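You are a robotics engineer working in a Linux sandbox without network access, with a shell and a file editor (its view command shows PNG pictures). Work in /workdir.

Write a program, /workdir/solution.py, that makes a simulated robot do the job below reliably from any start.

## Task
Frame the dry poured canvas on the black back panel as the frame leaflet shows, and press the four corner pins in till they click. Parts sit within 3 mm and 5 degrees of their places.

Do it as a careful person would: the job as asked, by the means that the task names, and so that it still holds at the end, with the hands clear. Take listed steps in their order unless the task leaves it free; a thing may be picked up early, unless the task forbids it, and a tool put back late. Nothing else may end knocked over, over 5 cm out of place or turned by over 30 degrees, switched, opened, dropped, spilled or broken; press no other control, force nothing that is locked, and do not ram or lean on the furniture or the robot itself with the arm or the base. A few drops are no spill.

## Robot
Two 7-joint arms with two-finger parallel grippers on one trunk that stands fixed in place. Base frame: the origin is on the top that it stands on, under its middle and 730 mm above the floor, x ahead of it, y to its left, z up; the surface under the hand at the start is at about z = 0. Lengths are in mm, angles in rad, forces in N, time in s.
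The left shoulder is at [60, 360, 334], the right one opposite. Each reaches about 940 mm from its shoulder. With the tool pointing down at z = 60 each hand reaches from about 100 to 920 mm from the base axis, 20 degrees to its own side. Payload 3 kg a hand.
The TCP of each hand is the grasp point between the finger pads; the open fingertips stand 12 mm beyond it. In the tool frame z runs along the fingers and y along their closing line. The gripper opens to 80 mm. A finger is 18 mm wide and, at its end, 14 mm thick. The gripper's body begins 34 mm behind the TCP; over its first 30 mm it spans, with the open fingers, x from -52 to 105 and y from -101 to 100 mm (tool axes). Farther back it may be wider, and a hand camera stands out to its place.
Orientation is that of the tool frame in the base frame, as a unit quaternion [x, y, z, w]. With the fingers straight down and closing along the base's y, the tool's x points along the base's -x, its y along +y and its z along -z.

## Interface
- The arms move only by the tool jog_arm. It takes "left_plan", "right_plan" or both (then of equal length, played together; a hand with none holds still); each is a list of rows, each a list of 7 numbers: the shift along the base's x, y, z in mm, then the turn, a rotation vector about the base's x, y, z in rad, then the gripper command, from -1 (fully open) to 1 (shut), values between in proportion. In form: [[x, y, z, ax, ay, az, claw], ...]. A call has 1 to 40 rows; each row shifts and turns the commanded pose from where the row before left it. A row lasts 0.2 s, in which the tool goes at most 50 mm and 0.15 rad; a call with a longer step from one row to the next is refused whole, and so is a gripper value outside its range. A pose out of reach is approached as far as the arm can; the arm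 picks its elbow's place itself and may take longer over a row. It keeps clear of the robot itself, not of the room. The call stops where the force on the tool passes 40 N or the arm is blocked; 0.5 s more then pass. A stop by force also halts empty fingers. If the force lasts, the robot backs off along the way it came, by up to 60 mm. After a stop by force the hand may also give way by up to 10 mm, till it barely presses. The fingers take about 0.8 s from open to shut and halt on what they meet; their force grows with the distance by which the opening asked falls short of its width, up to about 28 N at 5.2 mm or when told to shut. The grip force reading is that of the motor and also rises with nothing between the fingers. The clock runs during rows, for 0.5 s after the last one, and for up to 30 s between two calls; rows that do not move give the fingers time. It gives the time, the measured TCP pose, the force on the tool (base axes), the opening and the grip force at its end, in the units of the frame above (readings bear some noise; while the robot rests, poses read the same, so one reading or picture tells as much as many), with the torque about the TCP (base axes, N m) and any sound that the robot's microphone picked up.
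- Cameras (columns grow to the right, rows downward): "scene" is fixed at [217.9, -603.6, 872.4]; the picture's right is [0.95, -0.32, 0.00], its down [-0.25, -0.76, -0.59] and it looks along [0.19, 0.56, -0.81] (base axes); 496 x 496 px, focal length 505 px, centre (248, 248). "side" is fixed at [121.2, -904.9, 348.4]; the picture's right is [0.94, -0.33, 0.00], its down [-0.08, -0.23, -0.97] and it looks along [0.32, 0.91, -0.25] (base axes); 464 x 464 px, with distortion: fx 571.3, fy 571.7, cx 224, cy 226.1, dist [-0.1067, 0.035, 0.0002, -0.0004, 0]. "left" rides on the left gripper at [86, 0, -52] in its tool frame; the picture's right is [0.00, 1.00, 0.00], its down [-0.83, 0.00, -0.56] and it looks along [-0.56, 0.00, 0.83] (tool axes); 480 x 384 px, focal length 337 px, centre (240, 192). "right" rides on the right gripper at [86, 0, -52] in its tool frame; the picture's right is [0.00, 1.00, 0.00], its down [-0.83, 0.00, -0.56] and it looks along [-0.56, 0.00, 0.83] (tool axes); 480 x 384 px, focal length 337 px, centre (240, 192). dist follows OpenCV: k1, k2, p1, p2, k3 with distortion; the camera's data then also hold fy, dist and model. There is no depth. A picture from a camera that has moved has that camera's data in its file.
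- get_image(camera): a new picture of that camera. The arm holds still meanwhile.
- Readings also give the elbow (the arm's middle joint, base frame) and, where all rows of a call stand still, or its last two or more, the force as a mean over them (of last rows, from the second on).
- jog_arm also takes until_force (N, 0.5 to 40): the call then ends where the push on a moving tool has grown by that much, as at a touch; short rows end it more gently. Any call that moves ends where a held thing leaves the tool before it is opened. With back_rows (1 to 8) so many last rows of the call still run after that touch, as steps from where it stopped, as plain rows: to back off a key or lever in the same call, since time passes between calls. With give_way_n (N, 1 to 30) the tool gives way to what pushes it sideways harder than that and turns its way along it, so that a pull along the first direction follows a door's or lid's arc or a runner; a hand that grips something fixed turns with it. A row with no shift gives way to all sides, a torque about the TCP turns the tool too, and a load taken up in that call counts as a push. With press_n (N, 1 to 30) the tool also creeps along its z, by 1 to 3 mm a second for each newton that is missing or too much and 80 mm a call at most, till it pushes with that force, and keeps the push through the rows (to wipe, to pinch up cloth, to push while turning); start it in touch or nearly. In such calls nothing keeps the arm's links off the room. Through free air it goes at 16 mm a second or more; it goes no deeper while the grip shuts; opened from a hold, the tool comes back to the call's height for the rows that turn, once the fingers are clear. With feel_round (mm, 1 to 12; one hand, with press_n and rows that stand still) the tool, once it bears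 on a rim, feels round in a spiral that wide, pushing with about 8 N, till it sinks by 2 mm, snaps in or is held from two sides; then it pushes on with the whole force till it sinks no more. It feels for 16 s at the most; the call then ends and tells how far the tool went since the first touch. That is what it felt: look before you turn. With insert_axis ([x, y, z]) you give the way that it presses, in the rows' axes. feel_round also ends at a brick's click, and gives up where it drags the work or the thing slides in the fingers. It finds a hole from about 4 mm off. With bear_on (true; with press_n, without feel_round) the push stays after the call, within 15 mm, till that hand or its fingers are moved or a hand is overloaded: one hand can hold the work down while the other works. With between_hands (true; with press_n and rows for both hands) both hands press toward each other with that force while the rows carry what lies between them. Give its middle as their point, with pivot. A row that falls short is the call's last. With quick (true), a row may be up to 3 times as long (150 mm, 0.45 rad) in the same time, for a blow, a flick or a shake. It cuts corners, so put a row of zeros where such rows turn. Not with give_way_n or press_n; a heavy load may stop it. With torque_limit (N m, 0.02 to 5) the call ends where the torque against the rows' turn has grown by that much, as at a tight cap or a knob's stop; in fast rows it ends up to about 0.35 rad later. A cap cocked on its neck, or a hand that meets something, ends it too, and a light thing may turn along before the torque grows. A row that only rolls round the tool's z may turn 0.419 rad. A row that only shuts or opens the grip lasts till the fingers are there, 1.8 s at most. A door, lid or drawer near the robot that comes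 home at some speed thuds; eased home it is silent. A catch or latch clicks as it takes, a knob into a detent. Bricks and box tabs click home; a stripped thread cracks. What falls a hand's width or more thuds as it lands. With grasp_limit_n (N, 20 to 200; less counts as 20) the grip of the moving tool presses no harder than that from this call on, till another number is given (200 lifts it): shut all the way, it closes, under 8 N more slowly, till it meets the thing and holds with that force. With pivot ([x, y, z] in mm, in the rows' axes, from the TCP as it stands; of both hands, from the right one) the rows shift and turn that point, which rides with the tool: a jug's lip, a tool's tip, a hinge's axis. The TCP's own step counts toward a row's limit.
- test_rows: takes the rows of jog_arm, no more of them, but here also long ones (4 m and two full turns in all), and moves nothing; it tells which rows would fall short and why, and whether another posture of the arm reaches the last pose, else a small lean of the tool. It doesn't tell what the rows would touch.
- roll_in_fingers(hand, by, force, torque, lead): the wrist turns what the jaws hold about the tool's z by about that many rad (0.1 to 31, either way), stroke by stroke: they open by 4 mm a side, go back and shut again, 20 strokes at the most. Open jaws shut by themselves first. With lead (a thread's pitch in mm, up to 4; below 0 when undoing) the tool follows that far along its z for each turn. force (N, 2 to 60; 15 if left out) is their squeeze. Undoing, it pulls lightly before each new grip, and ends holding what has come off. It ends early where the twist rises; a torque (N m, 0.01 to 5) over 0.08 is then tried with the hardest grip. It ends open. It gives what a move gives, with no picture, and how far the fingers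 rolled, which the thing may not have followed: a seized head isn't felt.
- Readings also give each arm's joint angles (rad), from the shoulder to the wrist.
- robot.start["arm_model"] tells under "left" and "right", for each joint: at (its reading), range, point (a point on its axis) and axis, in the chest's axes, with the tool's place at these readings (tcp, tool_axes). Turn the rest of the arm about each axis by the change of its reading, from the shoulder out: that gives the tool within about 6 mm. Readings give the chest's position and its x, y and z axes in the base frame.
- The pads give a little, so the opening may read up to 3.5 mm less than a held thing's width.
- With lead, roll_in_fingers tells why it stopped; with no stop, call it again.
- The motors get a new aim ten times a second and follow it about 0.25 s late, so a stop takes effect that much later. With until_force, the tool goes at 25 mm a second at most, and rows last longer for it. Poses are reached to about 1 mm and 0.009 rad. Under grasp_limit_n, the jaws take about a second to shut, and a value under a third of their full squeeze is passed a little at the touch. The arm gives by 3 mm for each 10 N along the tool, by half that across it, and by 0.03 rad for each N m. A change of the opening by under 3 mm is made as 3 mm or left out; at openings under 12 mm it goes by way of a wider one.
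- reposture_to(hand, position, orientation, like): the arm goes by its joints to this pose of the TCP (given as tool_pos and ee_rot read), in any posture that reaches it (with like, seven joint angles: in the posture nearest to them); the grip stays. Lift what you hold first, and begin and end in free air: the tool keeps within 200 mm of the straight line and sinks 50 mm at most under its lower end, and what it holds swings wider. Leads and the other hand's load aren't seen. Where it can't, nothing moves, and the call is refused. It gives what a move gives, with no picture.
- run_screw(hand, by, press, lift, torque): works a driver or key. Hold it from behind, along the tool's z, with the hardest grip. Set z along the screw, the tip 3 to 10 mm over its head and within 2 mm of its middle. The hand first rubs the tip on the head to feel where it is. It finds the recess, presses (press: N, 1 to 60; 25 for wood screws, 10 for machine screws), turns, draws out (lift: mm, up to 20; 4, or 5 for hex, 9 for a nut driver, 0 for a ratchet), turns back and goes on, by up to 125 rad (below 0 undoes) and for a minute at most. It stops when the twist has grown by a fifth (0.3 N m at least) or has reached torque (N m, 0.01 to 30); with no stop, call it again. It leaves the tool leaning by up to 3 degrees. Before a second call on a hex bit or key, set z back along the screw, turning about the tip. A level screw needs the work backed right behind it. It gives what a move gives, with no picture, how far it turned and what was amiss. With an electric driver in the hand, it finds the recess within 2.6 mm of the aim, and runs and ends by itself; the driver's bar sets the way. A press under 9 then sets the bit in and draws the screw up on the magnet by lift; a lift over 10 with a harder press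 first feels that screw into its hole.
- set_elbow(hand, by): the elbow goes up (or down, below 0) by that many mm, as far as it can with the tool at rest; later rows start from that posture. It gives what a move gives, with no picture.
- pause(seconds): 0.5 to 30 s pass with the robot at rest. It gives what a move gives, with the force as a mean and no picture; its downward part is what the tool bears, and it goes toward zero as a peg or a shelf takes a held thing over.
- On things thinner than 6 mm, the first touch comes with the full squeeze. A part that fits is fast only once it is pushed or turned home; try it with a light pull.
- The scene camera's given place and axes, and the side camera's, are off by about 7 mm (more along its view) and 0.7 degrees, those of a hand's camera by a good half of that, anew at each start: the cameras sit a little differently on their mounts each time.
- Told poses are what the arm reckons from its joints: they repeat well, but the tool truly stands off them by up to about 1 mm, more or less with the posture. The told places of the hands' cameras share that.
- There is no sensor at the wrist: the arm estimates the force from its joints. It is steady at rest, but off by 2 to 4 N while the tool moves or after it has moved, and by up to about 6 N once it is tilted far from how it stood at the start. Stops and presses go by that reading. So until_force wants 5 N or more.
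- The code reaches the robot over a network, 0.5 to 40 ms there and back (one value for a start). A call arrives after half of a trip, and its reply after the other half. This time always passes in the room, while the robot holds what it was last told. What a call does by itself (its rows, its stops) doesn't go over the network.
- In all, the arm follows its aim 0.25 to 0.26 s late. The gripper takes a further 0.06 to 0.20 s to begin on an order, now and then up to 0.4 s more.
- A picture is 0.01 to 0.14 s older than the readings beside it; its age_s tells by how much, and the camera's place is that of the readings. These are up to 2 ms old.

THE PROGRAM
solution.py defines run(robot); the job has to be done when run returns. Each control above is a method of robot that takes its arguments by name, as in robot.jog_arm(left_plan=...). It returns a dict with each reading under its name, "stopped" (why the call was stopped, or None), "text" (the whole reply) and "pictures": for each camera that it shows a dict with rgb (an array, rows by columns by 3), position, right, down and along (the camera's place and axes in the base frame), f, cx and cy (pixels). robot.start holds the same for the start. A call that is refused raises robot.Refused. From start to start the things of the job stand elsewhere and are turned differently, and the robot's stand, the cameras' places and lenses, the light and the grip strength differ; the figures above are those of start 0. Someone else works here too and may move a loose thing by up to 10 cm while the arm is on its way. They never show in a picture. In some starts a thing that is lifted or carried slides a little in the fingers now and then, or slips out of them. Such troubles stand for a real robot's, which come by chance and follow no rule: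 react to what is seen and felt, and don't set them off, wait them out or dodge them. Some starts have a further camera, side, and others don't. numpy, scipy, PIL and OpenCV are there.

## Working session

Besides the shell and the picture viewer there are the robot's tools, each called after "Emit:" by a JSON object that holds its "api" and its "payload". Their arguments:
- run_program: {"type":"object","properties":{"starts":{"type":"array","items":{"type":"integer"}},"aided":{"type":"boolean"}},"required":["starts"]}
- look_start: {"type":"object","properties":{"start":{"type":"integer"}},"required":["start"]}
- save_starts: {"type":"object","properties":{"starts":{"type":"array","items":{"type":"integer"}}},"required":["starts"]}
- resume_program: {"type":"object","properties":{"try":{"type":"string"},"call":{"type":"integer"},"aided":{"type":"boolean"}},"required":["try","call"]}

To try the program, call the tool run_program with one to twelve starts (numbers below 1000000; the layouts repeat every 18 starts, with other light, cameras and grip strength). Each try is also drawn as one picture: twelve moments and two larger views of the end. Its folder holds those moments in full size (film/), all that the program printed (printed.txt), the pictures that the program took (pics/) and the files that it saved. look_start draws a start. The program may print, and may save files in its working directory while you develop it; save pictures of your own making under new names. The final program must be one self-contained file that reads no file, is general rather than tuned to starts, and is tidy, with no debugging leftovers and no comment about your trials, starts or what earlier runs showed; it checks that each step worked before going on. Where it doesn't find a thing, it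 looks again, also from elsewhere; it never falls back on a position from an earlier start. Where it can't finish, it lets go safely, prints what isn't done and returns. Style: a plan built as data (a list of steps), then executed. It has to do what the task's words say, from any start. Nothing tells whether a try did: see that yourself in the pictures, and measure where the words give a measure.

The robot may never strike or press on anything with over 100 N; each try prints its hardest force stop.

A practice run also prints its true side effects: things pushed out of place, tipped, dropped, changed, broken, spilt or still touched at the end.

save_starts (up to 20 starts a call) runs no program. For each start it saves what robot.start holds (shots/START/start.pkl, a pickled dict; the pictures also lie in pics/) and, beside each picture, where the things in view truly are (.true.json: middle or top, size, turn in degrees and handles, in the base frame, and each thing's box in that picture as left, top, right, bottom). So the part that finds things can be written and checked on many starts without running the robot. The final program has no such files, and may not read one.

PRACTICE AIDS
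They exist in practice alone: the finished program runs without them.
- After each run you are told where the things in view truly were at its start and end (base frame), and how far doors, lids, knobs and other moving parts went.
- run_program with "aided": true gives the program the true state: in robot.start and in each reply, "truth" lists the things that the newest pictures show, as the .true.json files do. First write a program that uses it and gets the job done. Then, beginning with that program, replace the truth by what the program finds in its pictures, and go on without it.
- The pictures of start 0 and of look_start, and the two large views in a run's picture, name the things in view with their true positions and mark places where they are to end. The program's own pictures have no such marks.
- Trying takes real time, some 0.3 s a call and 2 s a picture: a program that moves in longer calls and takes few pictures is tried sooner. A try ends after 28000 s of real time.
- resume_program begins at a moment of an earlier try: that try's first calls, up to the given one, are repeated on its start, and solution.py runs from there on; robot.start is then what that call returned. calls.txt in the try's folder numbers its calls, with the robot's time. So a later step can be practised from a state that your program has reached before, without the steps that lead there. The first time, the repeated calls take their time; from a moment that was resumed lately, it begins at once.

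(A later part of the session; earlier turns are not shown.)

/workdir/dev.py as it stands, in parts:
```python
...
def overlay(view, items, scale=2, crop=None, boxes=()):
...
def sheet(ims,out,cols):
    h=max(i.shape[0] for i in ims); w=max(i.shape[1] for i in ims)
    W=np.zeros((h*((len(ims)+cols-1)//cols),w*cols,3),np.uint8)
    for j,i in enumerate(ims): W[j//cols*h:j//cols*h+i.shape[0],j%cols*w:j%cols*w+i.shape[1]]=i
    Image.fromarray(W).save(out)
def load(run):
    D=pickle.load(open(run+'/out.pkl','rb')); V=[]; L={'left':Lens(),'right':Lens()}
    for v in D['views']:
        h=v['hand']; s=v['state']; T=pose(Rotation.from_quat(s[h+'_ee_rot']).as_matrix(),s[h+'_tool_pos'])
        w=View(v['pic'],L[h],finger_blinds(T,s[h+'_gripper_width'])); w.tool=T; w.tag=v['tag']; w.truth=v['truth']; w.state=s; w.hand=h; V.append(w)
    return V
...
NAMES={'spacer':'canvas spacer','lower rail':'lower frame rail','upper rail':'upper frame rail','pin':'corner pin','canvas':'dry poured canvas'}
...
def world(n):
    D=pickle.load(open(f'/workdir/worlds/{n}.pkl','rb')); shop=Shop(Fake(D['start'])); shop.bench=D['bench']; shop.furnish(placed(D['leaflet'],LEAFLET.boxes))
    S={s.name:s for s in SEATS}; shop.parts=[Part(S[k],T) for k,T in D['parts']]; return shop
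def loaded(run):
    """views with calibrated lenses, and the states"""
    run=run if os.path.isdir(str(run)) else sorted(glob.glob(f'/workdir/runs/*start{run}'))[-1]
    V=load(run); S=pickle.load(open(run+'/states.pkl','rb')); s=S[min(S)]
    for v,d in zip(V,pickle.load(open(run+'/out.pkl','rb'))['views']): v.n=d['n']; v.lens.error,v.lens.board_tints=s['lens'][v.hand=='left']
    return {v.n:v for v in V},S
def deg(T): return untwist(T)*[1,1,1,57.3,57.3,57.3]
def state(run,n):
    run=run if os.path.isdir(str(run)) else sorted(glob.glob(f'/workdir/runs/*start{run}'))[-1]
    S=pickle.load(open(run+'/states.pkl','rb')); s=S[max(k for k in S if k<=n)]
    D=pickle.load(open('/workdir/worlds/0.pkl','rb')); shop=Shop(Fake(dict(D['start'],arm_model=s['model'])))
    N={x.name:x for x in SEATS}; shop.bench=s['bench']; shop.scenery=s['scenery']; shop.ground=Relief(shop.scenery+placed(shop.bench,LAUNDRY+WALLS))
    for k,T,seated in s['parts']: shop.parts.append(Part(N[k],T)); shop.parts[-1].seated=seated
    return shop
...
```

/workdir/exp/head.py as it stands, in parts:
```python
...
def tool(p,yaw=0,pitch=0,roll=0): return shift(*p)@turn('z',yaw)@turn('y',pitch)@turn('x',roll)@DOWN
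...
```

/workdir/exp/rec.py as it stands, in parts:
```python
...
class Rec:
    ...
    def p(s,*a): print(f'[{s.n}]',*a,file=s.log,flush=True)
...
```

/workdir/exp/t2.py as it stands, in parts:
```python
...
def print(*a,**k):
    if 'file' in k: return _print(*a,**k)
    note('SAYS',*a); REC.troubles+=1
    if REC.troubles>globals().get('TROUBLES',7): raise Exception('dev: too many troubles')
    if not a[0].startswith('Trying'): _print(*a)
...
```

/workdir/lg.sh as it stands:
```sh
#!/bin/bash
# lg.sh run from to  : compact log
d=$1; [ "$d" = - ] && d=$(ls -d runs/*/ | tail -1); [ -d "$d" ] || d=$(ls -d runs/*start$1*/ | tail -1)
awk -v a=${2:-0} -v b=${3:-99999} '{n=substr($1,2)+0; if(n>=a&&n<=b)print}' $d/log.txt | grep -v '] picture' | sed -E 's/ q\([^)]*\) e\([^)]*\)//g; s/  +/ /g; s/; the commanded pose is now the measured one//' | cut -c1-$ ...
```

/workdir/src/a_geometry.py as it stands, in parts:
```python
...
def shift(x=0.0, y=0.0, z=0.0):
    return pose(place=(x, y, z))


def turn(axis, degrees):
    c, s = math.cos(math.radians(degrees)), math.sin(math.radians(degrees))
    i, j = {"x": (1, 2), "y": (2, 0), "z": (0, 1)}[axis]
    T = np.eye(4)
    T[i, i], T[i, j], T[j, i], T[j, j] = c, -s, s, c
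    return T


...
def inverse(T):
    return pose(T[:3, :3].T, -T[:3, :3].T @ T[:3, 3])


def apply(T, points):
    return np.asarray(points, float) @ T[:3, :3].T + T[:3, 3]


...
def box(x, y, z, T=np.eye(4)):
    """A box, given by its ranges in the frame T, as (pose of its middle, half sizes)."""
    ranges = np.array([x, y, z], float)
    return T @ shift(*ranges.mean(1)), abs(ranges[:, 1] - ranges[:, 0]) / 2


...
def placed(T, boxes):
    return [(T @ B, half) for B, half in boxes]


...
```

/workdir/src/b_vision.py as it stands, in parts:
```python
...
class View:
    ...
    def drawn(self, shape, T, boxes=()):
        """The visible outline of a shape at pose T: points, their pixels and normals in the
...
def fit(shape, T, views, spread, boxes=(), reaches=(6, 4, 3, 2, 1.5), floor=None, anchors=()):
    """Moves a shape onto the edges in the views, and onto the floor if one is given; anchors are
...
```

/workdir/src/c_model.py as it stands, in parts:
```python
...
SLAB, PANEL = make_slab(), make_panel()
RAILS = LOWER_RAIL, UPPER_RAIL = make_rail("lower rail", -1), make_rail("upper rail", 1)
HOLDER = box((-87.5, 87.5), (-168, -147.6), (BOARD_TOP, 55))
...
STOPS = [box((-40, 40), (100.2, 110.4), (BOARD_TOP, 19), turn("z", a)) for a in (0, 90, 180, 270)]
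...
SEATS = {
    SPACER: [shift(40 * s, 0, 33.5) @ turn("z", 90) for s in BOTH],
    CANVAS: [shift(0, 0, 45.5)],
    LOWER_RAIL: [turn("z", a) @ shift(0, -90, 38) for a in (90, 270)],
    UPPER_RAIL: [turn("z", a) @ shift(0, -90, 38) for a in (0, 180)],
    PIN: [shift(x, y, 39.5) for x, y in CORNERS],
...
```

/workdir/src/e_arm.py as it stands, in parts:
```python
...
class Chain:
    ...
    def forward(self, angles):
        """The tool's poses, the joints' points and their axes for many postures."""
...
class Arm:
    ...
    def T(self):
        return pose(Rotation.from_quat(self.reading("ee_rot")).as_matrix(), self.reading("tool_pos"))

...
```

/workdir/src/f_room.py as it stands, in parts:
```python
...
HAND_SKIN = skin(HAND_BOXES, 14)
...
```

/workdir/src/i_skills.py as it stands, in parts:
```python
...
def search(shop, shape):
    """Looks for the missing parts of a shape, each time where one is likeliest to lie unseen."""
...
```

```bash
cd /workdir && cat > /tmp/a3.py <<'E'
exec(open('/workdir/dev.py').read())
import re
ims=[]
for s in (188,180,193):
    run=f'runs/032_start{s}'
    V,S=loaded(run)
    L=open(run+'/log.txt').read().split('\n')
    for l in L:
        m=re.match(r'\[(\d+)\] # look_at_load (spacer|lower rail|upper rail) .*true-est \[(.*?)\] tilt (\d+)',l)
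        if not m: continue
        n=int(m[1]); v=V[n]
        if not v.tag.startswith('seat'): continue
        shop=state(run,n); te=np.array(m[3].split(),float)
        shape={x.name:x for x in SEATS}[m[2]]
        t=min((t for t in v.truth if t['name']==NAMES[m[2]]),key=lambda t:math.dist(t['centre'],v.tool[:3,3]))
        held=shift(*t['centre'])@turn('z',t['yaw'])
        part=min((p for p in shop.parts if p.shape is shape and not p.seated),key=lambda p:0)
        boxes=placed(shop.bench,STOPS+[HOLDER])+[b for p in shop.parts if p.seated for b in p.boxes]+[box((-102,102) if shape in RAILS else (-76,76),(-14,14),(-19,19),held)]
        sc,seen=fit(PANEL,shop.bench,[v],(1.5,1.5,0,0,0,0.3),boxes,(5,4,3,2,1.5))
        tp=np.array([t for t in v.truth if t['name']=='back panel'][0]['centre'][:2])
        print(s,n,m[2][:5],'%.2f'%sc,len(v.drawn(PANEL,seen,boxes)[0]),deg(inverse(shop.bench)@seen)[[0,1,5]],'rel before',te[:2]-(tp-shop.bench[:2,3]),'after',te[:2]-(tp-seen[:2,3]))
        ims.append(overlay(v,[(PANEL,seen)],1,boxes=boxes))
sheet(ims[:12],'v/a.png',4)
E
rm -f v/a.png; python3 /tmp/a3.py
```

```text
188 104 space 0.71 160 [ 0.3 -0.5  0.4] rel before [ 0.3 -0.4] after [ 0.6 -0.8]
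188 233 space 0.61 67 [-0.7  0.6  0.1] rel before [-0.3 -0.5] after [-1.   0.1]
188 379 lower 0.00 0 [0. 0. 0.] rel before [ 1.6 -0.7] after [ 1.6 -0.7]
188 438 lower 0.00 0 [0. 0. 0.] rel before [ 1.2 -1.5] after [ 1.2 -1.5]
188 567 lower 0.11 50 [-0.1  0.2 -0.1] rel before [-0.2 -1. ] after [-0.3 -0.8]
188 625 upper 0.00 0 [0. 0. 0.] rel before [ 1.8 -1.4] after [ 1.8 -1.4]
188 768 upper 0.00 0 [0. 0. 0.] rel before [ 1.3 -0.7] after [ 1.3 -0.7]
188 851 upper 0.51 49 [ 0.   0.5 -0.2] rel before [1.4 0.4] after [1.4 0.9]
180 106 space 0.74 134 [-0.4  0.2  0.2] rel before [ 0.4 -0.8] after [-0.  -0.6]
180 181 space 0.87 199 [-0.4  1.6  0.2] rel before [ 0.1 -1.5] after [-0.3  0.1]
180 367 lower 0.62 57 [-1.7 -0.3  0.3] rel before [2.  0.4] after [0.3 0.1]
180 427 lower 0.00 0 [0. 0. 0.] rel before [ 1.9 -0.4] after [ 1.9 -0.4]
180 531 upper 0.55 53 [0.1 0.4 0.5] rel before [-0.  -0.9] after [ 0.  -0.5]
180 630 upper 0.00 0 [0. 0. 0.] rel before [2.  0.1] after [2.  0.1]
180 700 upper 0.00 0 [0. 0. 0.] rel before [3.  0.3] after [3.  0.3]
193 104 space 0.37 95 [0.3 0.  0.2] rel before [-0.9 -0.4] after [-0.6 -0.4]
193 181 space 0.64 96 [-0.6  0.2 -0. ] rel before [0.2 0.2] after [-0.4  0.4]
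```

View /workdir/v/a.png

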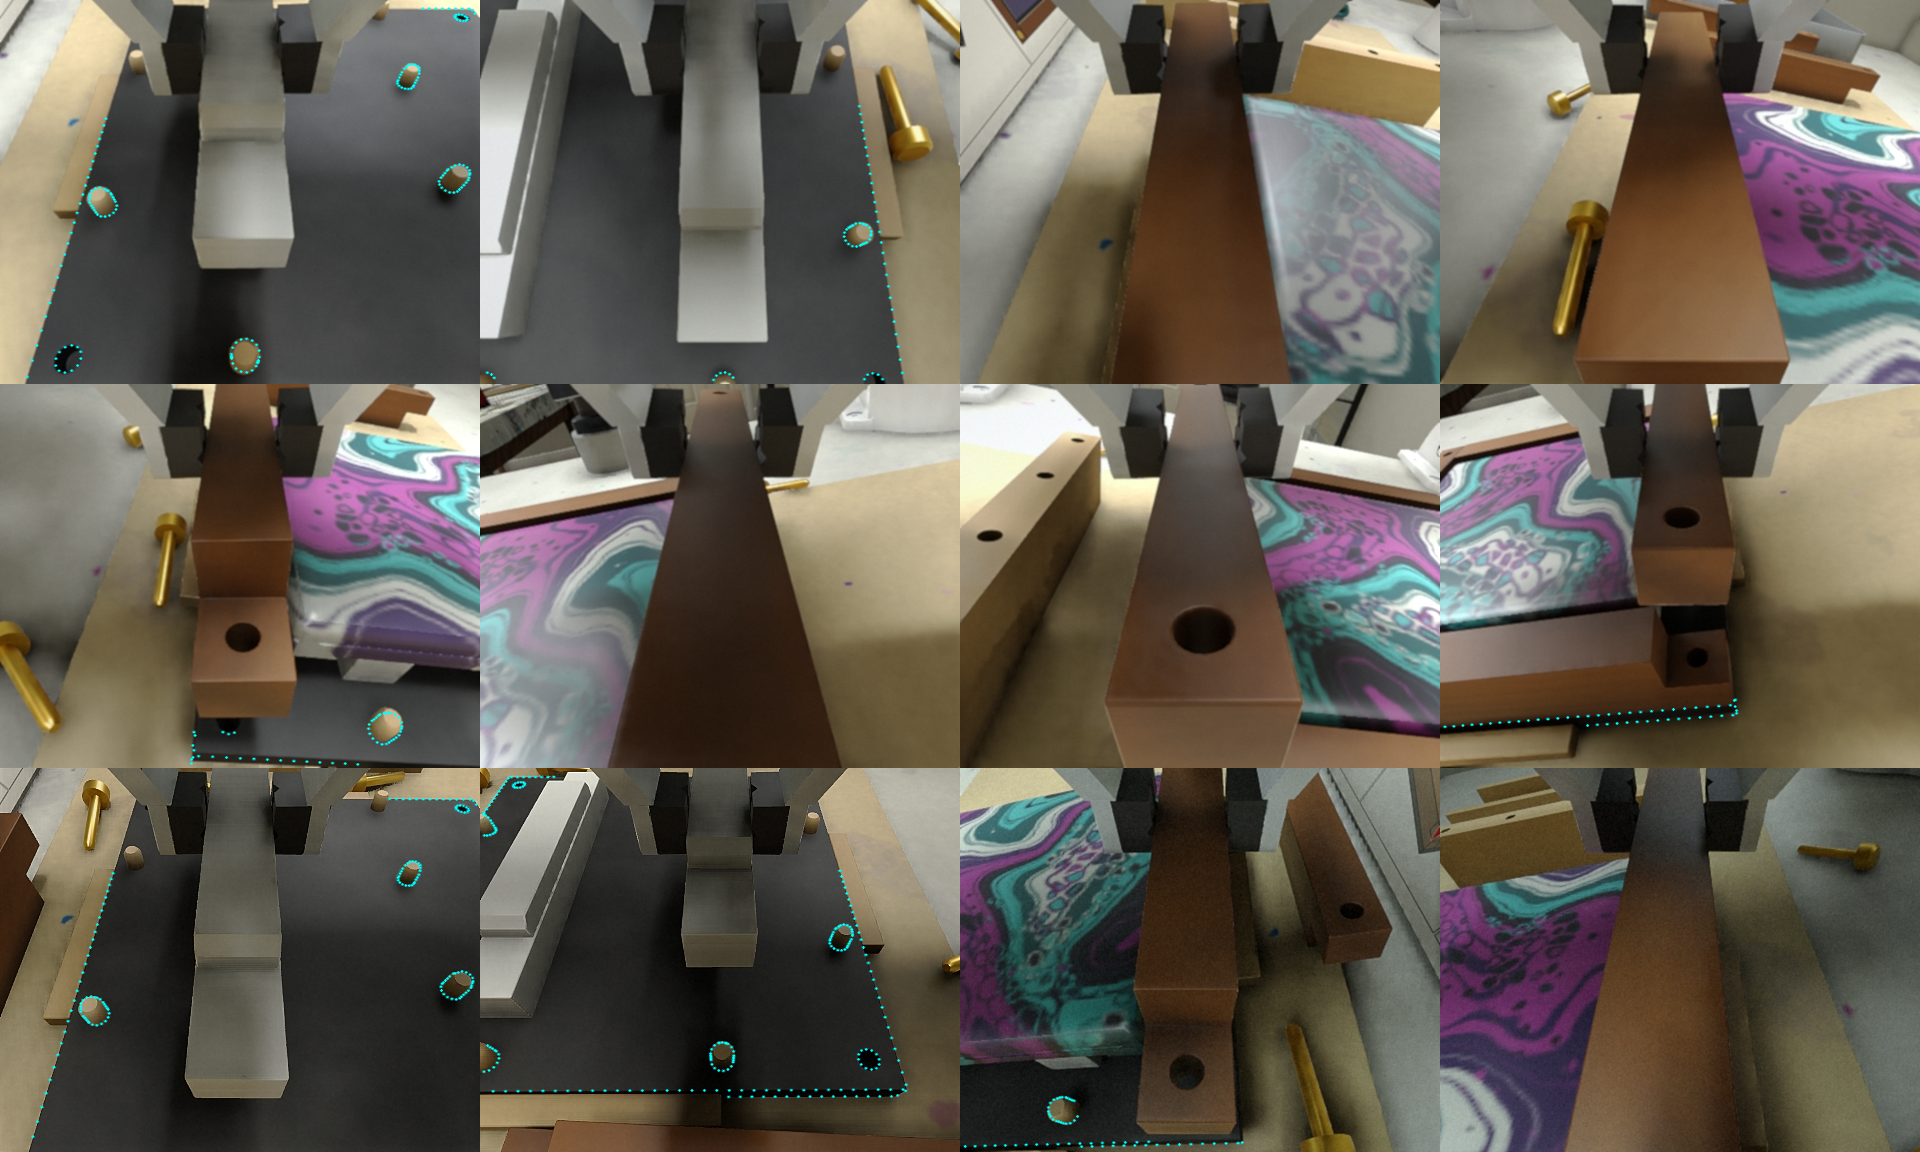

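```bash
cd /workdir && grep -n 'PICK pin' runs/032_start193/log.txt | head -3; awk '{n=substr($1,2)+0; if(n>=292&&n<=325)print}' runs/032_start193/log.txt | grep -v picture | sed -E 's/ F\([^)]*\)//; s/  +/ /g; s/free_pins\/free_one\///' | cut -c1-250 | head -42
```

```text
326:[281] # PICK pin [  94.5 -121.    17.3] R6.8(l0E k10 d4.0)
[292] test lay_down/within_reach/reaches every row is in reach
[293] test lay_down/within_reach/reaches every row is in reach
[294] test lay_down/within_reach/reaches every row is in reach
[295] test lay_down/within_reach/reaches every row is in reach
[296] test lay_down/within_reach/reaches every row is in reach
[297] test lay_down/within_reach/reaches every row is in reach
[298] test lay_down/within_reach/reaches every row is in reach
[299] test lay_down/within_reach/reaches every row is in reach
[300] test lay_down/within_reach/reaches every row is in reach
[301] test lay_down/within_reach/reaches every row is in reach
[302] jog lay_down t=380 R4 p(428.0 -125.9 121.4) w7.6 q(0.6 0.1 0.0 2.5 -0.3 0.7 -1.1) e(162 -291 636) 
[302] reposture_to lay_down/swing REFUSED it found no way there; nothing moved [174. 188. 215.] [ 1.4 0.2 -0. 2.1 -0.2 0.9 -3.1]
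[303] jog lay_down/swing t=389 R40 p(210.3 169.5 205.6) w7.6 q(0.8 0.2 0.6 2.1 -0.4 0.9 -2.8) e(130 -228 624) 
[304] jog lay_down/swing t=390 R5 p(200.7 174.3 208.4) w7.6 q(0.8 0.2 0.6 2.1 -0.4 0.9 -2.9) e(129 -227 624) 
[304] # SAYS Trying again: the right arm stopped short (out of reach).
[305] jog free_pins/recover t=390 R4 p(201.0 174.0 209.3) w7.6 q(0.8 0.2 0.6 2.1 -0.4 0.9 -2.9) e(128 -227 624) 
[305] # SAYS Trying again: the right arm stopped short (out of reach).
[306] jog free_pins/recover t=391 R4 p(201.0 174.0 209.2) w7.6 q(0.8 0.2 0.6 2.1 -0.4 0.9 -2.9) e(128 -227 624) 
[306] # SAYS Trying again: the right arm stopped short (out of reach).
[307] jog free_pins/recover t=392 R4 p(201.0 174.0 209.2) w7.6 q(0.8 0.2 0.6 2.1 -0.4 0.9 -2.9) e(128 -227 624) 
[307] # SAYS Trying again: the right arm stopped short (out of reach).
[308] jog free_pins/recover t=392 R4 p(200.9 174.0 209.2) w7.6 q(0.8 0.2 0.6 2.1 -0.4 0.9 -2.9) e(128 -227 624) 
[308] # SAYS Trying again: the right arm stopped short (out of reach).
[309] jog free_pins/recover t=393 R4 p(200.9 174.0 209.2) w7.6 q(0.8 0.2 0.6 2.1 -0.4 0.9 -2.9) e(128 -227 624) 
[309] # SAYS Trying again: the right arm stopped short (out of reach).
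[310] jog free_pins/recover t=394 R4 p(200.9 174.0 209.2) w7.6 q(0.8 0.2 0.6 2.1 -0.4 0.9 -2.9) e(128 -227 624) 
[310] # SAYS Trying again: the right arm stopped short (out of reach).
[310] # STATE lower rail cpu 108 real 507
[311] test inspect/close_views/two_views/within_reach/reaches every row is in reach
[312] jog inspect/close_views/two_views t=403 L1 p(479.8 401.3 600.1) w79.8 q(-0.1 -0.4 -0.0 1.8 -0.0 1.7 -0.1) e(28 359 659) 
[313] rep inspect/close_views/two_views/swing t=404 L0 p(393.1 163.4 170.8) w79.8 q(0.4 0.1 -0.0 2.4 0.2 1.2 0.3) e(163 313 640) 
[314] jog inspect/close_views/two_views t=405 L1 p(394.1 162.9 173.0) w79.8 q(0.4 0.1 0.0 2.4 0.2 1.2 0.3) e(163 313 641) 
[316] test inspect/close_views/two_views/within_reach/reaches every row is in reach
[317] jog inspect/close_views/two_views t=406 L1 p(394.1 163.0 172.8) w79.8 q(0.4 0.1 0.0 2.4 0.2 1.2 0.3) e(163 313 640) 
[318] rep inspect/close_views/two_views/swing t=410 L0 p(421.5 283.8 198.5) w79.8 q(0.2 -0.3 -0.0 2.7 0.3 0.8 -2.2) e(60 363 661) 
[319] jog inspect/close_views/two_views t=411 L1 p(422.7 283.8 199.5) w79.8 q(0.2 -0.3 -0.0 2.7 0.3 0.8 -2.2) e(61 362 661) 
[320] # inspect lower rail 0.85 [ 0.4 0.1 0.2 -0.3 -0.1 0.1] true-est [ 0.5 -0.1 0.2] tilt 0 at [ 0. 165.2 28.8] misfit 275.4
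[321] test within_reach/reaches every row is in reach
[321] # PICK lower rail [ 0. 165.2 28.8] L1.0(o-27/p-10 k0 d0.2)
[322] jog take t=417 L1 p(422.5 283.8 199.3) w36.1 q(0.2 -0.3 -0.0 2.7 0.3 0.8 -2.2) e(61 362 661) 
[323] rep take/swing t=419 L0 p(407.4 103.9 379.7) w36.1 q(0.6 -0.3 0.0 2.2 0.1 1.3 -2.6) e(48 367 660) 
[324] jog take t=424 L10 p(376.2 110.9 267.9) w36.1 q(2.2 -1.4 -1.3 2.4 -1.0 1.6 -1.7) e(293 571 422) # HARDEST 31 N stopped in row 5 (left hand): the arm was blocked (upper arm on something outside); the commanded pose is now the measured one
```

```bash
cd /workdir && n=$(grep 'REFUSED' runs/032_start197/log.txt | head -1 | sed -E 's/^\[([0-9]+).*/\1/'); awk -v a=$((n-6)) -v b=$((n+3)) '{n=substr($1,2)+0; if(n>=a&&n<=b)print}' runs/032_start197/log.txt | grep -v picture | sed -E 's/ F\([^)]*\)//; s/  +/ /g' | cut -c1-400; cat runs/032_start*/log.txt | grep -c REFUSED;  grep -h REFUSED runs/032_start*/log.txt | sed -E 's/.*REFUSED//' | cut -c1-120 | sort | uniq -c | sort -rn | head -12; grep -c ' rep ' runs/032_start*/log.txt
```

```text
[136] test inspect/close_views/two_views/within_reach/reaches every row is in reach
[137] jog inspect/close_views/two_views t=182 L1 p(407.2 -28.7 147.2) w79.5 q(0.7 0.3 0.1 2.2 0.3 0.8 -2.2) e(177 250 618) 
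[138] rep inspect/close_views/two_views/swing t=183 L0 p(252.8 -309.6 137.4) w79.5 q(1.2 0.7 0.0 1.6 0.3 0.9 -1.7) e(151 113 527) 
[139] jog inspect/close_views/two_views t=184 L1 p(252.7 -308.7 138.1) w79.5 q(1.2 0.7 0.0 1.6 0.3 0.9 -1.8) e(151 115 529) 
[141] test inspect/close_views/two_views/within_reach/reaches every row is in reach
[142] jog inspect/close_views/two_views t=185 L1 p(252.7 -308.6 137.9) w79.5 q(1.2 0.7 0.0 1.6 0.3 0.9 -1.8) e(151 114 529) 
[142] reposture_to inspect/close_views/two_views/swing REFUSED it found no way there; nothing moved [ 201. -266. 138.] [ 1.4 0.5 0. 2. 0.3 0.4 -0.6]
[143] jog inspect/close_views/two_views/swing t=190 L17 p(200.7 -264.9 137.5) w79.5 q(1.1 0.5 0.3 2.1 -0.0 0.4 -0.4) e(142 160 579) 
[144] jog inspect/close_views/two_views t=190 L1 p(201.2 -265.0 137.5) w79.5 q(1.1 0.5 0.3 2.1 -0.0 0.4 -0.4) e(142 160 578) 
[145] # inspect spacer 0.78 [-0.9 0.8 0.3 0. -0.2 -0.1] true-est [-0.6 1. 0.7] tilt 0 at [-116.2 -280.7 24.3] misfit 291.1
19
      6  it found no way there; nothing moved [ 188. -260.  363.] [ 1.4  0.   0.   2.1  0.2  0.5 -3.5]
      1  it found no way there; nothing moved [445. 148. 153.] [ 0.2  0.1  0.   2.5  1.2  1.  -2.6]
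      1  it found no way there; nothing moved [427. 266. 101.] [0.2 0.1 0.  2.7 0.3 0.5 0.7]
      1  it found no way there; nothing moved [270. 142. 152.] [ 0.4 -0.   0.   2.7  0.8  1.2 -2.8]
      1  it found no way there; nothing moved [270. 142. 152.] [ 0.4 -0.   0.   2.7  0.8  1.2 -2.7]
      1  it found no way there; nothing moved [269.  42. 152.] [ 0.7  0.1  0.   2.6  0.9  1.1 -2.7]
      1  it found no way there; nothing moved [174. 188. 215.] [ 1.4  0.2 -0.   2.1 -0.2  0.9 -3.1]
      1  it found no way there; nothing moved [148. 198. 115.] [ 1.4  0.4 -0.   2.2 -0.   0.6 -3.3]
      1  it found no way there; nothing moved [ 288. -319.  154.] [ 1.3  0.8 -0.   1.4 -0.1  1.1 -0.5]
      1  it found no way there; nothing moved [ 222. -275.  138.] [ 1.3  0.5  0.   1.9  0.4  0.5 -1.1]
      1  it found no way there; nothing moved [ 220. -232.  155.] [1.3 0.4 0.  1.9 0.1 0.8 1.2]
      1  it found no way there; nothing moved [ 201. -266.  138.] [ 1.4  0.5  0.   2.   0.3  0.4 -0.6]
runs/032_start180/log.txt:282
runs/032_start187/log.txt:40
runs/032_start188/log.txt:333
runs/032_start193/log.txt:74
runs/032_start196/log.txt:30
runs/032_start197/log.txt:55
```

```bash
cd /workdir && cat > /tmp/a4.py <<'E'
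exec(open('/workdir/dev.py').read())
import re
shop=world(0)
def clear(arm,q):
    T,(P,),_=arm.chain.forward(np.array([q]))
    e,w=P[3],P[4]
    fore=np.linalg.norm(np.linspace(e,w,20)[:,:2],axis=1).min()
    hand=np.linalg.norm(apply(T[0],HAND_SKIN)[:,:2],axis=1).min()
    return np.linalg.norm(e[:2]),fore,np.linalg.norm(w[:2]),hand,w[2]
ok=[];bad=[]
for f in glob.glob('runs/0[123]*/log.txt'):
    L=open(f).read().split('\n')
    for i,l in enumerate(L):
        m=re.search(r' rep .* ([LR])0 p\((.*?)\).* q\((.*?)\)',l)
        if m:
            arm=shop.left if m[1]=='L' else shop.right; q=np.array(m[3].split(),float); ok.append((*clear(arm,q),q[0],*np.array(m[2].split(),float)))
        m=re.search(r'reposture_to (\S+) REFUSED.*\[(.*?)\] \[(.*?)\]',l)
        if m and 'watch' not in m[1]:
            h=re.search(r' ([LR])\d+ p\(',L[i+1]); 
            if not h: continue
            arm=shop.left if h[1]=='L' else shop.right; q=np.array(m[3].split(),float); bad.append((*clear(arm,q),q[0],*np.array(m[2].split(),float),'out of reach' in ''.join(L[i+1:i+4])))
ok=np.array(ok); bad=np.unique(np.array(bad),axis=0)
print('elbow fore wrist hand wz q0 pos')
print(len(ok)); print(ok[np.argsort(ok[:,1])[:14]]); print(ok[np.argsort(-ok[:,5])[:6]]); print('bad'); print(bad)
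E
python3 /tmp/a4.py
```

```text
elbow fore wrist hand wz q0 pos
2172
[[ 234.4  120.4  138.   116.7  340.8    1.4  199.9 -166.3  141.3]
 [ 189.   120.4  172.   168.   306.4    1.4  199.7 -232.   138.4]
 [ 189.   120.4  172.   142.5  306.4    1.4  160.8 -164.1   69.6]
 [ 189.   120.5  192.5  147.2  334.6    1.4  172.3 -193.3  139.1]
 [ 288.6  120.6  133.6   67.7  422.5    1.3  225.6  -11.8  203.1]
 [ 288.1  132.6  132.6   46.5  315.8    1.1  136.5 -131.8   88.6]
 [ 318.4  153.6  154.5  106.8  398.2    1.2  171.5    2.   156.3]
 [ 313.9  154.   154.    57.7  368.7    1.   160.4  -30.7  125.3]
 [ 242.3  154.2  174.4  128.8  340.7    1.3  166.    96.9  117.3]
 [ 242.3  154.2  174.4  129.7  340.7    1.3  167.9  122.1  117.9]
 [ 187.7  154.2  243.7  229.   313.5    1.3  255.1 -273.7  137.6]
 [ 187.7  154.2  243.7  227.   313.5    1.3  218.6 -217.8   93.9]
 [ 292.5  154.2  161.3   77.1  391.7    1.3  207.9  -21.   159.2]
 [ 202.6  154.2  206.3  146.9  306.3    1.3  199.6  169.2  102.3]]
[[ 557.5  188.   188.    41.1  510.2    1.5  154.1 -163.5  278.9]
 [ 189.   120.4  172.   168.   306.4    1.4  199.7 -232.   138.4]
 [ 527.5  170.6  170.6   26.6  606.4    1.4  178.7  -30.   421.7]
 [ 189.   120.4  172.   142.5  306.4    1.4  160.8 -164.1   69.6]
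 [ 234.4  120.4  138.   116.7  340.8    1.4  199.9 -166.3  141.3]
 [ 523.2  320.9  320.9  185.   473.6    1.4  156.5 -159.   285.9]]
bad
[[ 161.1  154.4  348.2  307.3  335.6    1.3  288.  -319.   154.     0. ]
 [ 170.5  120.4  212.4  219.5  313.5    1.4  201.  -266.   138.     0. ]
 [ 187.7  154.3  263.   252.4  344.3    1.3  222.  -275.   138.     0. ]
 [ 188.6  120.4  172.3  154.6  306.3    1.4  148.   198.   115.     0. ]
 [ 202.9  154.2  243.3  204.8  365.4    1.3  219.  -232.   157.     0. ]
 [ 202.9  154.3  260.   231.8  398.6    1.3  220.  -232.   155.     0. ]
 [ 234.   120.4  185.1  180.5  432.9    1.4  174.   188.   215.     1. ]
 [ 288.6  120.6  163.6  145.8  527.3    1.4  188.  -261.   363.     1. ]
 [ 288.6  120.6  163.6  145.8  527.3    1.4  188.  -260.   363.     1. ]
 [ 322.4  314.2  355.4  247.6  328.2    0.7  269.    42.   152.     0. ]
 [ 355.1  355.1  426.5  310.6  338.1    0.4  270.   142.   152.     0. ]
 [ 355.1  355.1  426.5  311.5  338.1    0.4  270.   142.   152.     0. ]
 [ 378.6  378.6  477.1  412.6  306.     0.2  427.   266.   101.     0. ]
 [ 378.6  378.6  519.4  413.6  353.6    0.2  445.   148.   153.     0. ]
 [ 631.1  293.   293.   168.1  448.5    2.   159.  -218.   244.     0. ]]
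```

```bash
cd /workdir && cat runs/0[23]*/log.txt | grep -o 'stopped in row.*' | sed -E 's/[0-9]+(\.[0-9]+)?/N/g; s/\((left|right) hand\)/(H)/' | sort | uniq -c | sort -rn | head -12; awk '{n=substr($1,2)+0; if(n>=705&&n<=713||n>=1378&&n<=1393)print}' runs/032_start188/log.txt | sed -E 's/ q\([^)]*\) e\([^)]*\)//; s/stopped in row ([0-9]+).*/STOP \1/' | cut -c1-150
```

```text
    217 stopped in row N (H): the force on the tool changed by as much as was asked; the commanded pose now lies on the row's line, as far along as the tool got
      2 stopped in row N (H): the held thing left the tool; the commanded pose is now the measured one
      2 stopped in row N (H): the arm was blocked (hand on something outside); the commanded pose is now the measured one).
      2 stopped in row N (H): the arm was blocked (hand on something outside); the commanded pose is now the measured one
      1 stopped in row N (H): the held thing left the tool; the commanded pose is now the measured one).
      1 stopped in row N (H): the arm was blocked (upper arm on something outside); the commanded pose is now the measured one).
      1 stopped in row N (H): the arm was blocked (upper arm on something outside); the commanded pose is now the measured one
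[705] jog seat/best_landing/within_reach/make_way/park  t=890 R1 p(480.1 -399.2 599.8) F(0.8 0.2 0.3) w80.0 
[706] test seat/best_landing/within_reach/reaches every row is in reach
[707] jog seat  t=891 L1 p(352.3 147.2 85.4) F(0.3 -0.5 -4.7) w19.8 
[708] jog seat/lower_bar {'until_force': 8} t=894 L10 p(352.2 146.9 77.5) F(1.4 0.1 -1.7) w19.8 
[709] jog seat/lower_bar  t=896 L11 p(352.0 147.7 72.1) F(-0.8 0.0 -2.0) w19.8 
[710] jog seat/lower_bar/touch {'until_force': 9} t=898 L5 p(352.4 146.7 70.1) F(-0.7 0.7 -1.4) w19.8 STOP 5
[710] # LOWERED False drop 5.2 [-0.  -2.2  9.5  0.2  0.1 -0. ]
[711] jog seat  t=899 L4 p(352.0 147.7 80.1) F(-0.7 1.6 -3.2) w19.8 
[712] jog seat  t=900 L2 p(352.0 146.7 85.0) F(-1.2 1.2 -2.9) w19.8 
[713] test seat/watch/close_views/two_views/within_reach/reaches every row is in reach
[1378] jog seat/best_landing/within_reach/make_way/park  t=1775 R1 p(480.0 77.3 210.1) F(0.3 -0.1 0.1) w80.0 
[1379] rep seat/best_landing/within_reach/make_way/park/swing  t=1777 R0 p(577.2 -137.4 409.2) F(0.2 0.7 -1.4) w80.0 
[1380] rep seat/best_landing/within_reach/make_way/park/swing  t=1779 R0 p(479.8 -400.0 600.2) F(0.7 1.7 -0.1) w80.0 
[1381] jog seat/best_landing/within_reach/make_way/park  t=1780 R1 p(480.4 -399.0 599.7) F(1.0 1.0 -0.2) w80.0 
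[1382] test seat/best_landing/within_reach/reaches every row is in reach
[1383] jog seat  t=1781 L2 p(445.9 145.6 113.7) F(-0.9 -0.2 -2.5) w13.1 
[1384] jog seat/lower_pin/touch {'until_force': 6} t=1784 L11 p(446.1 145.7 97.8) F(-0.3 -1.0 -1.5) w13.1 
[1385] jog seat/lower_pin/touch {'until_force': 14} t=1787 L14 p(446.2 145.9 73.3) F(-3.7 -0.5 6.0) w13.1 
[1385] # LOWERED True drop 3.4 [-0.6  0.3  6.4 -0.2 -0.1 -0.3]
[1386] jog seat/let_go/set_gap  t=1788 L3 p(446.1 145.8 73.3) F(-1.4 -0.8 -1.7) w21.2 
[1387] jog seat/let_go  t=1790 L5 p(446.3 145.8 105.1) F(0.1 -0.6 -2.9) w21.2 
[1387] # STATE pin cpu 333 real 1883
[1388] jog press_pin  t=1792 L1 p(445.7 145.9 129.6) F(1.5 -1.0 -1.3) w0.0 
[1389] rep press_pin/swing  t=1794 L0 p(428.5 164.2 118.0) F(-1.2 -0.6 -1.6) w0.0 
[1390] rep press_pin/swing  t=1797 L0 p(442.4 138.5 146.0) F(0.3 -0.3 -2.0) w0.0 
[1391] jog press_pin  t=1798 L1 p(442.3 139.5 121.5) F(-0.4 -0.1 -0.4) w0.0 
[1392] jog press_pin/touch {'until_force': 6} t=1801 L18 p(442.1 138.4 82.2) F(-1.1 -2.2 0.3) w0.0 STOP 15
[1393] jog press_pin/touch {'until_force': 18} t=1804 L12 p(442.8 138.8 76.5) F(-0.9 -1.7 -0.5) w0.0 # HEARD snap STOP 11
```

```bash
cd /workdir && cp -r src /tmp/src_bak2 && W=200 ./lg.sh 180 765 800 | grep -E '#|stopped' | cut -c1-200; cat > /tmp/a5.py <<'E'
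exec(open('/workdir/dev.py').read())
for s in (188,180):
    D=pickle.load(open(f'runs/032_start{s}/out.pkl','rb'))
    last={}
    for v in D['views'][-6:]:
        for t in v['truth']: last[(t['name'],tuple(np.round(np.array(t['centre'][:2])/30)))]=t
    print(s,[(t['name'][:9],t['centre'],t['yaw'],t['tilt']) for t in last.values() if 'pin' not in t['name'] and 'leaflet' not in t['name']])
E
python3 /tmp/a5.py; ls runs/032_start180
```

```text
[765] # LOWERED True drop 4.3 [ 0.3 1.3 5.8 0.3 -0.3 0.6]
[769] # STATE upper rail cpu 209 real 1067
[779] # inspect upper rail 0.82 [ 1.3 1. -0. 4.6 -0.1 1. ] true-est [ 1. -0.8 0. ] tilt 0 at [ 1.3 -89. 38. ] misfit 4.1
[784] # PICK upper rail [ 1.3 -89. 38. ] L7.9(o-24/p0 k20 d4.0)
[789] # last_look upper rail 0.50 [ 0.6 0.3 -0. -0. -0. -0.3] true-est [ 0.4 -1.1 -0. ] tilt 0
[792] # SAYS Trying again: the left arm stopped short (out of reach).
[794] # STATE upper rail cpu 213 real 1085
[796] # SAYS Trying again: the left arm stopped short (out of reach).
[798] # STATE upper rail cpu 214 real 1088
calls.txt
film
film.png
log.txt
out.pkl
pics
printed.txt
solution.py
states.pklTraceback (most recent call last):
  File "/tmp/a5.py", line 7, in <module>
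    print(s,[(t['name'][:9],t['centre'],t['yaw'],t['tilt']) for t in last.values() if 'pin' not in t['name'] and 'leaflet' not in t['name']])
                                        ~^^^^^^^
KeyError: 'yaw'
```

```bash
cd /workdir && awk '{n=substr($1,2)+0; if(n>=784&&n<=799)print}' runs/032_start180/log.txt | grep -v '] picture' | sed -E 's/ e\([^)]*\)//; s/  +/ /g' | cut -c1-190; sed -i "s/t\['yaw'\]/t.get('yaw')/; s/t\['tilt'\]/t.get('tilt')/" /tmp/a5.py; python3 /tmp/a5.py
```

```text
[784] test within_reach/reaches every row is in reach
[784] # PICK upper rail [ 1.3 -89. 38. ] L7.9(o-24/p0 k20 d4.0)
[785] jog take t=975 L1 p(479.9 400.1 600.1) F(0.8 0.0 0.6) w36.7 q(-0.1 -0.3 -0.0 1.7 -0.0 1.7 -0.1) 
[786] rep take/swing t=977 L0 p(554.5 117.3 394.6) F(0.7 -0.1 0.6) w36.7 q(0.4 0.1 0.1 1.8 -0.1 1.5 0.6) 
[787] rep take/swing t=979 L0 p(330.3 -146.1 116.0) F(0.0 -0.6 0.7) w36.7 q(1.1 0.6 0.0 1.8 -0.2 1.2 1.3) 
[788] jog take t=981 L1 p(330.0 -147.7 90.8) F(0.4 0.4 1.1) w36.7 q(1.1 0.6 0.0 1.8 -0.2 1.1 1.3) 
[789] # last_look upper rail 0.50 [ 0.6 0.3 -0. -0. -0. -0.3] true-est [ 0.4 -1.1 -0. ] tilt 0
[790] jog take t=982 L2 p(330.3 -147.1 75.2) F(-0.2 -0.6 1.0) w36.7 q(1.1 0.7 0.0 1.8 -0.2 1.1 1.3) 
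[791] jog take/touch {'until_force': 8} t=983 L5 p(331.0 -147.2 60.8) F(-0.5 -0.2 0.2) w36.7 q(1.1 0.7 0.0 1.8 -0.2 1.1 1.3) 
[792] jog take/set_gap t=985 L3 p(329.7 -152.4 67.2) F(-2.6 -8.4 10.3) w0.0 q(1.1 0.7 0.0 1.8 -0.2 1.1 1.3) 
[792] # SAYS Trying again: the left arm stopped short (out of reach).
[793] jog recover/set_gap t=987 L3 p(329.7 -152.4 67.3) F(-0.4 -0.7 1.2) w8.0 q(1.1 0.7 0.0 1.8 -0.2 1.1 1.3) 
[794] jog recover t=988 L3 p(330.5 -147.4 81.6) F(-0.3 0.4 0.1) w8.0 q(1.1 0.6 0.0 1.8 -0.2 1.1 1.3) 
[794] # STATE upper rail cpu 213 real 1085
[795] test inspect/close_views/two_views/within_reach/reaches every row is in reach
[796] jog inspect/close_views/two_views t=990 L1 p(330.7 -146.7 106.3) F(0.3 -1.4 1.3) w79.6 q(1.1 0.6 0.0 1.8 -0.2 1.2 1.3) 
[796] # SAYS Trying again: the left arm stopped short (out of reach).
[797] jog recover/set_gap t=991 L3 p(330.7 -146.8 106.5) F(0.1 -1.4 1.3) w79.6 q(1.1 0.6 0.0 1.8 -0.2 1.2 1.3) 
[798] jog recover t=992 L3 p(330.8 -146.5 126.4) F(-1.3 -0.4 1.0) w79.6 q(1.1 0.6 0.0 1.8 -0.2 1.2 1.3) 
[798] # STATE upper rail cpu 214 real 1088
[799] test inspect/close_views/two_views/within_reach/reaches every row is in reach
188 [('canvas sp', [314.0, 49.0, 34.0], -90.0, 0), ('canvas sp', [391.0, 48.0, 34.0], -90.0, 0), ('dry poure', [353.0, 47.0, 46.0], -91.0, 0), ('lower fra', [262.0, 49.0, 38.0], -90.0, 0), ('upper fra', [351.0, -42.0, 38.0], 0.0, 0), ('lower fra', [442.0, 47.0, 38.0], 89.0, 0), ('upper fra', [354.0, 138.0, 38.0], 0.0, 0), ('back pane', [353.0, 48.0, 21.0], -90.0, 0), ('framing b', [353.0, 48.0, 28.0], -90.0, 0), ('yellow pa', [369.0, 571.0, 36.0], None, None), ('laundry t', [378.0, 568.0, 25.0], 0.0, 0), ('folded pu', [339.0, -457.0, 31.0], -89.0, 0), ('folded te', [338.0, -465.0, 10.0], -91.0, 0)]
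180 [('canvas sp', [314.0, -51.0, 34.0], 90.0, 0), ('canvas sp', [392.0, -50.0, 34.0], 90.0, 0), ('dry poure', [353.0, -51.0, 46.0], -90.0, 0), ('lower fra', [443.0, -50.0, 38.0], -90.0, 0), ('upper fra', [353.0, -140.0, 38.0], -180.0, 0), ('lower fra', [263.0, -51.0, 38.0], -90.0, 0), ('upper fra', [352.0, 39.0, 38.0], 0.0, 0), ('back pane', [353.0, -51.0, 21.0], -90.0, 0), ('framing b', [353.0, -51.0, 28.0], -90.0, 0), ('yellow pa', [369.0, 471.0, 36.0], None, None), ('laundry t', [378.0, 468.0, 25.0], 0.0, 0), ('folded pu', [339.0, -557.0, 31.0], -89.0, 0), ('folded te', [338.0, -565.0, 10.0], -91.0, 0)]
```

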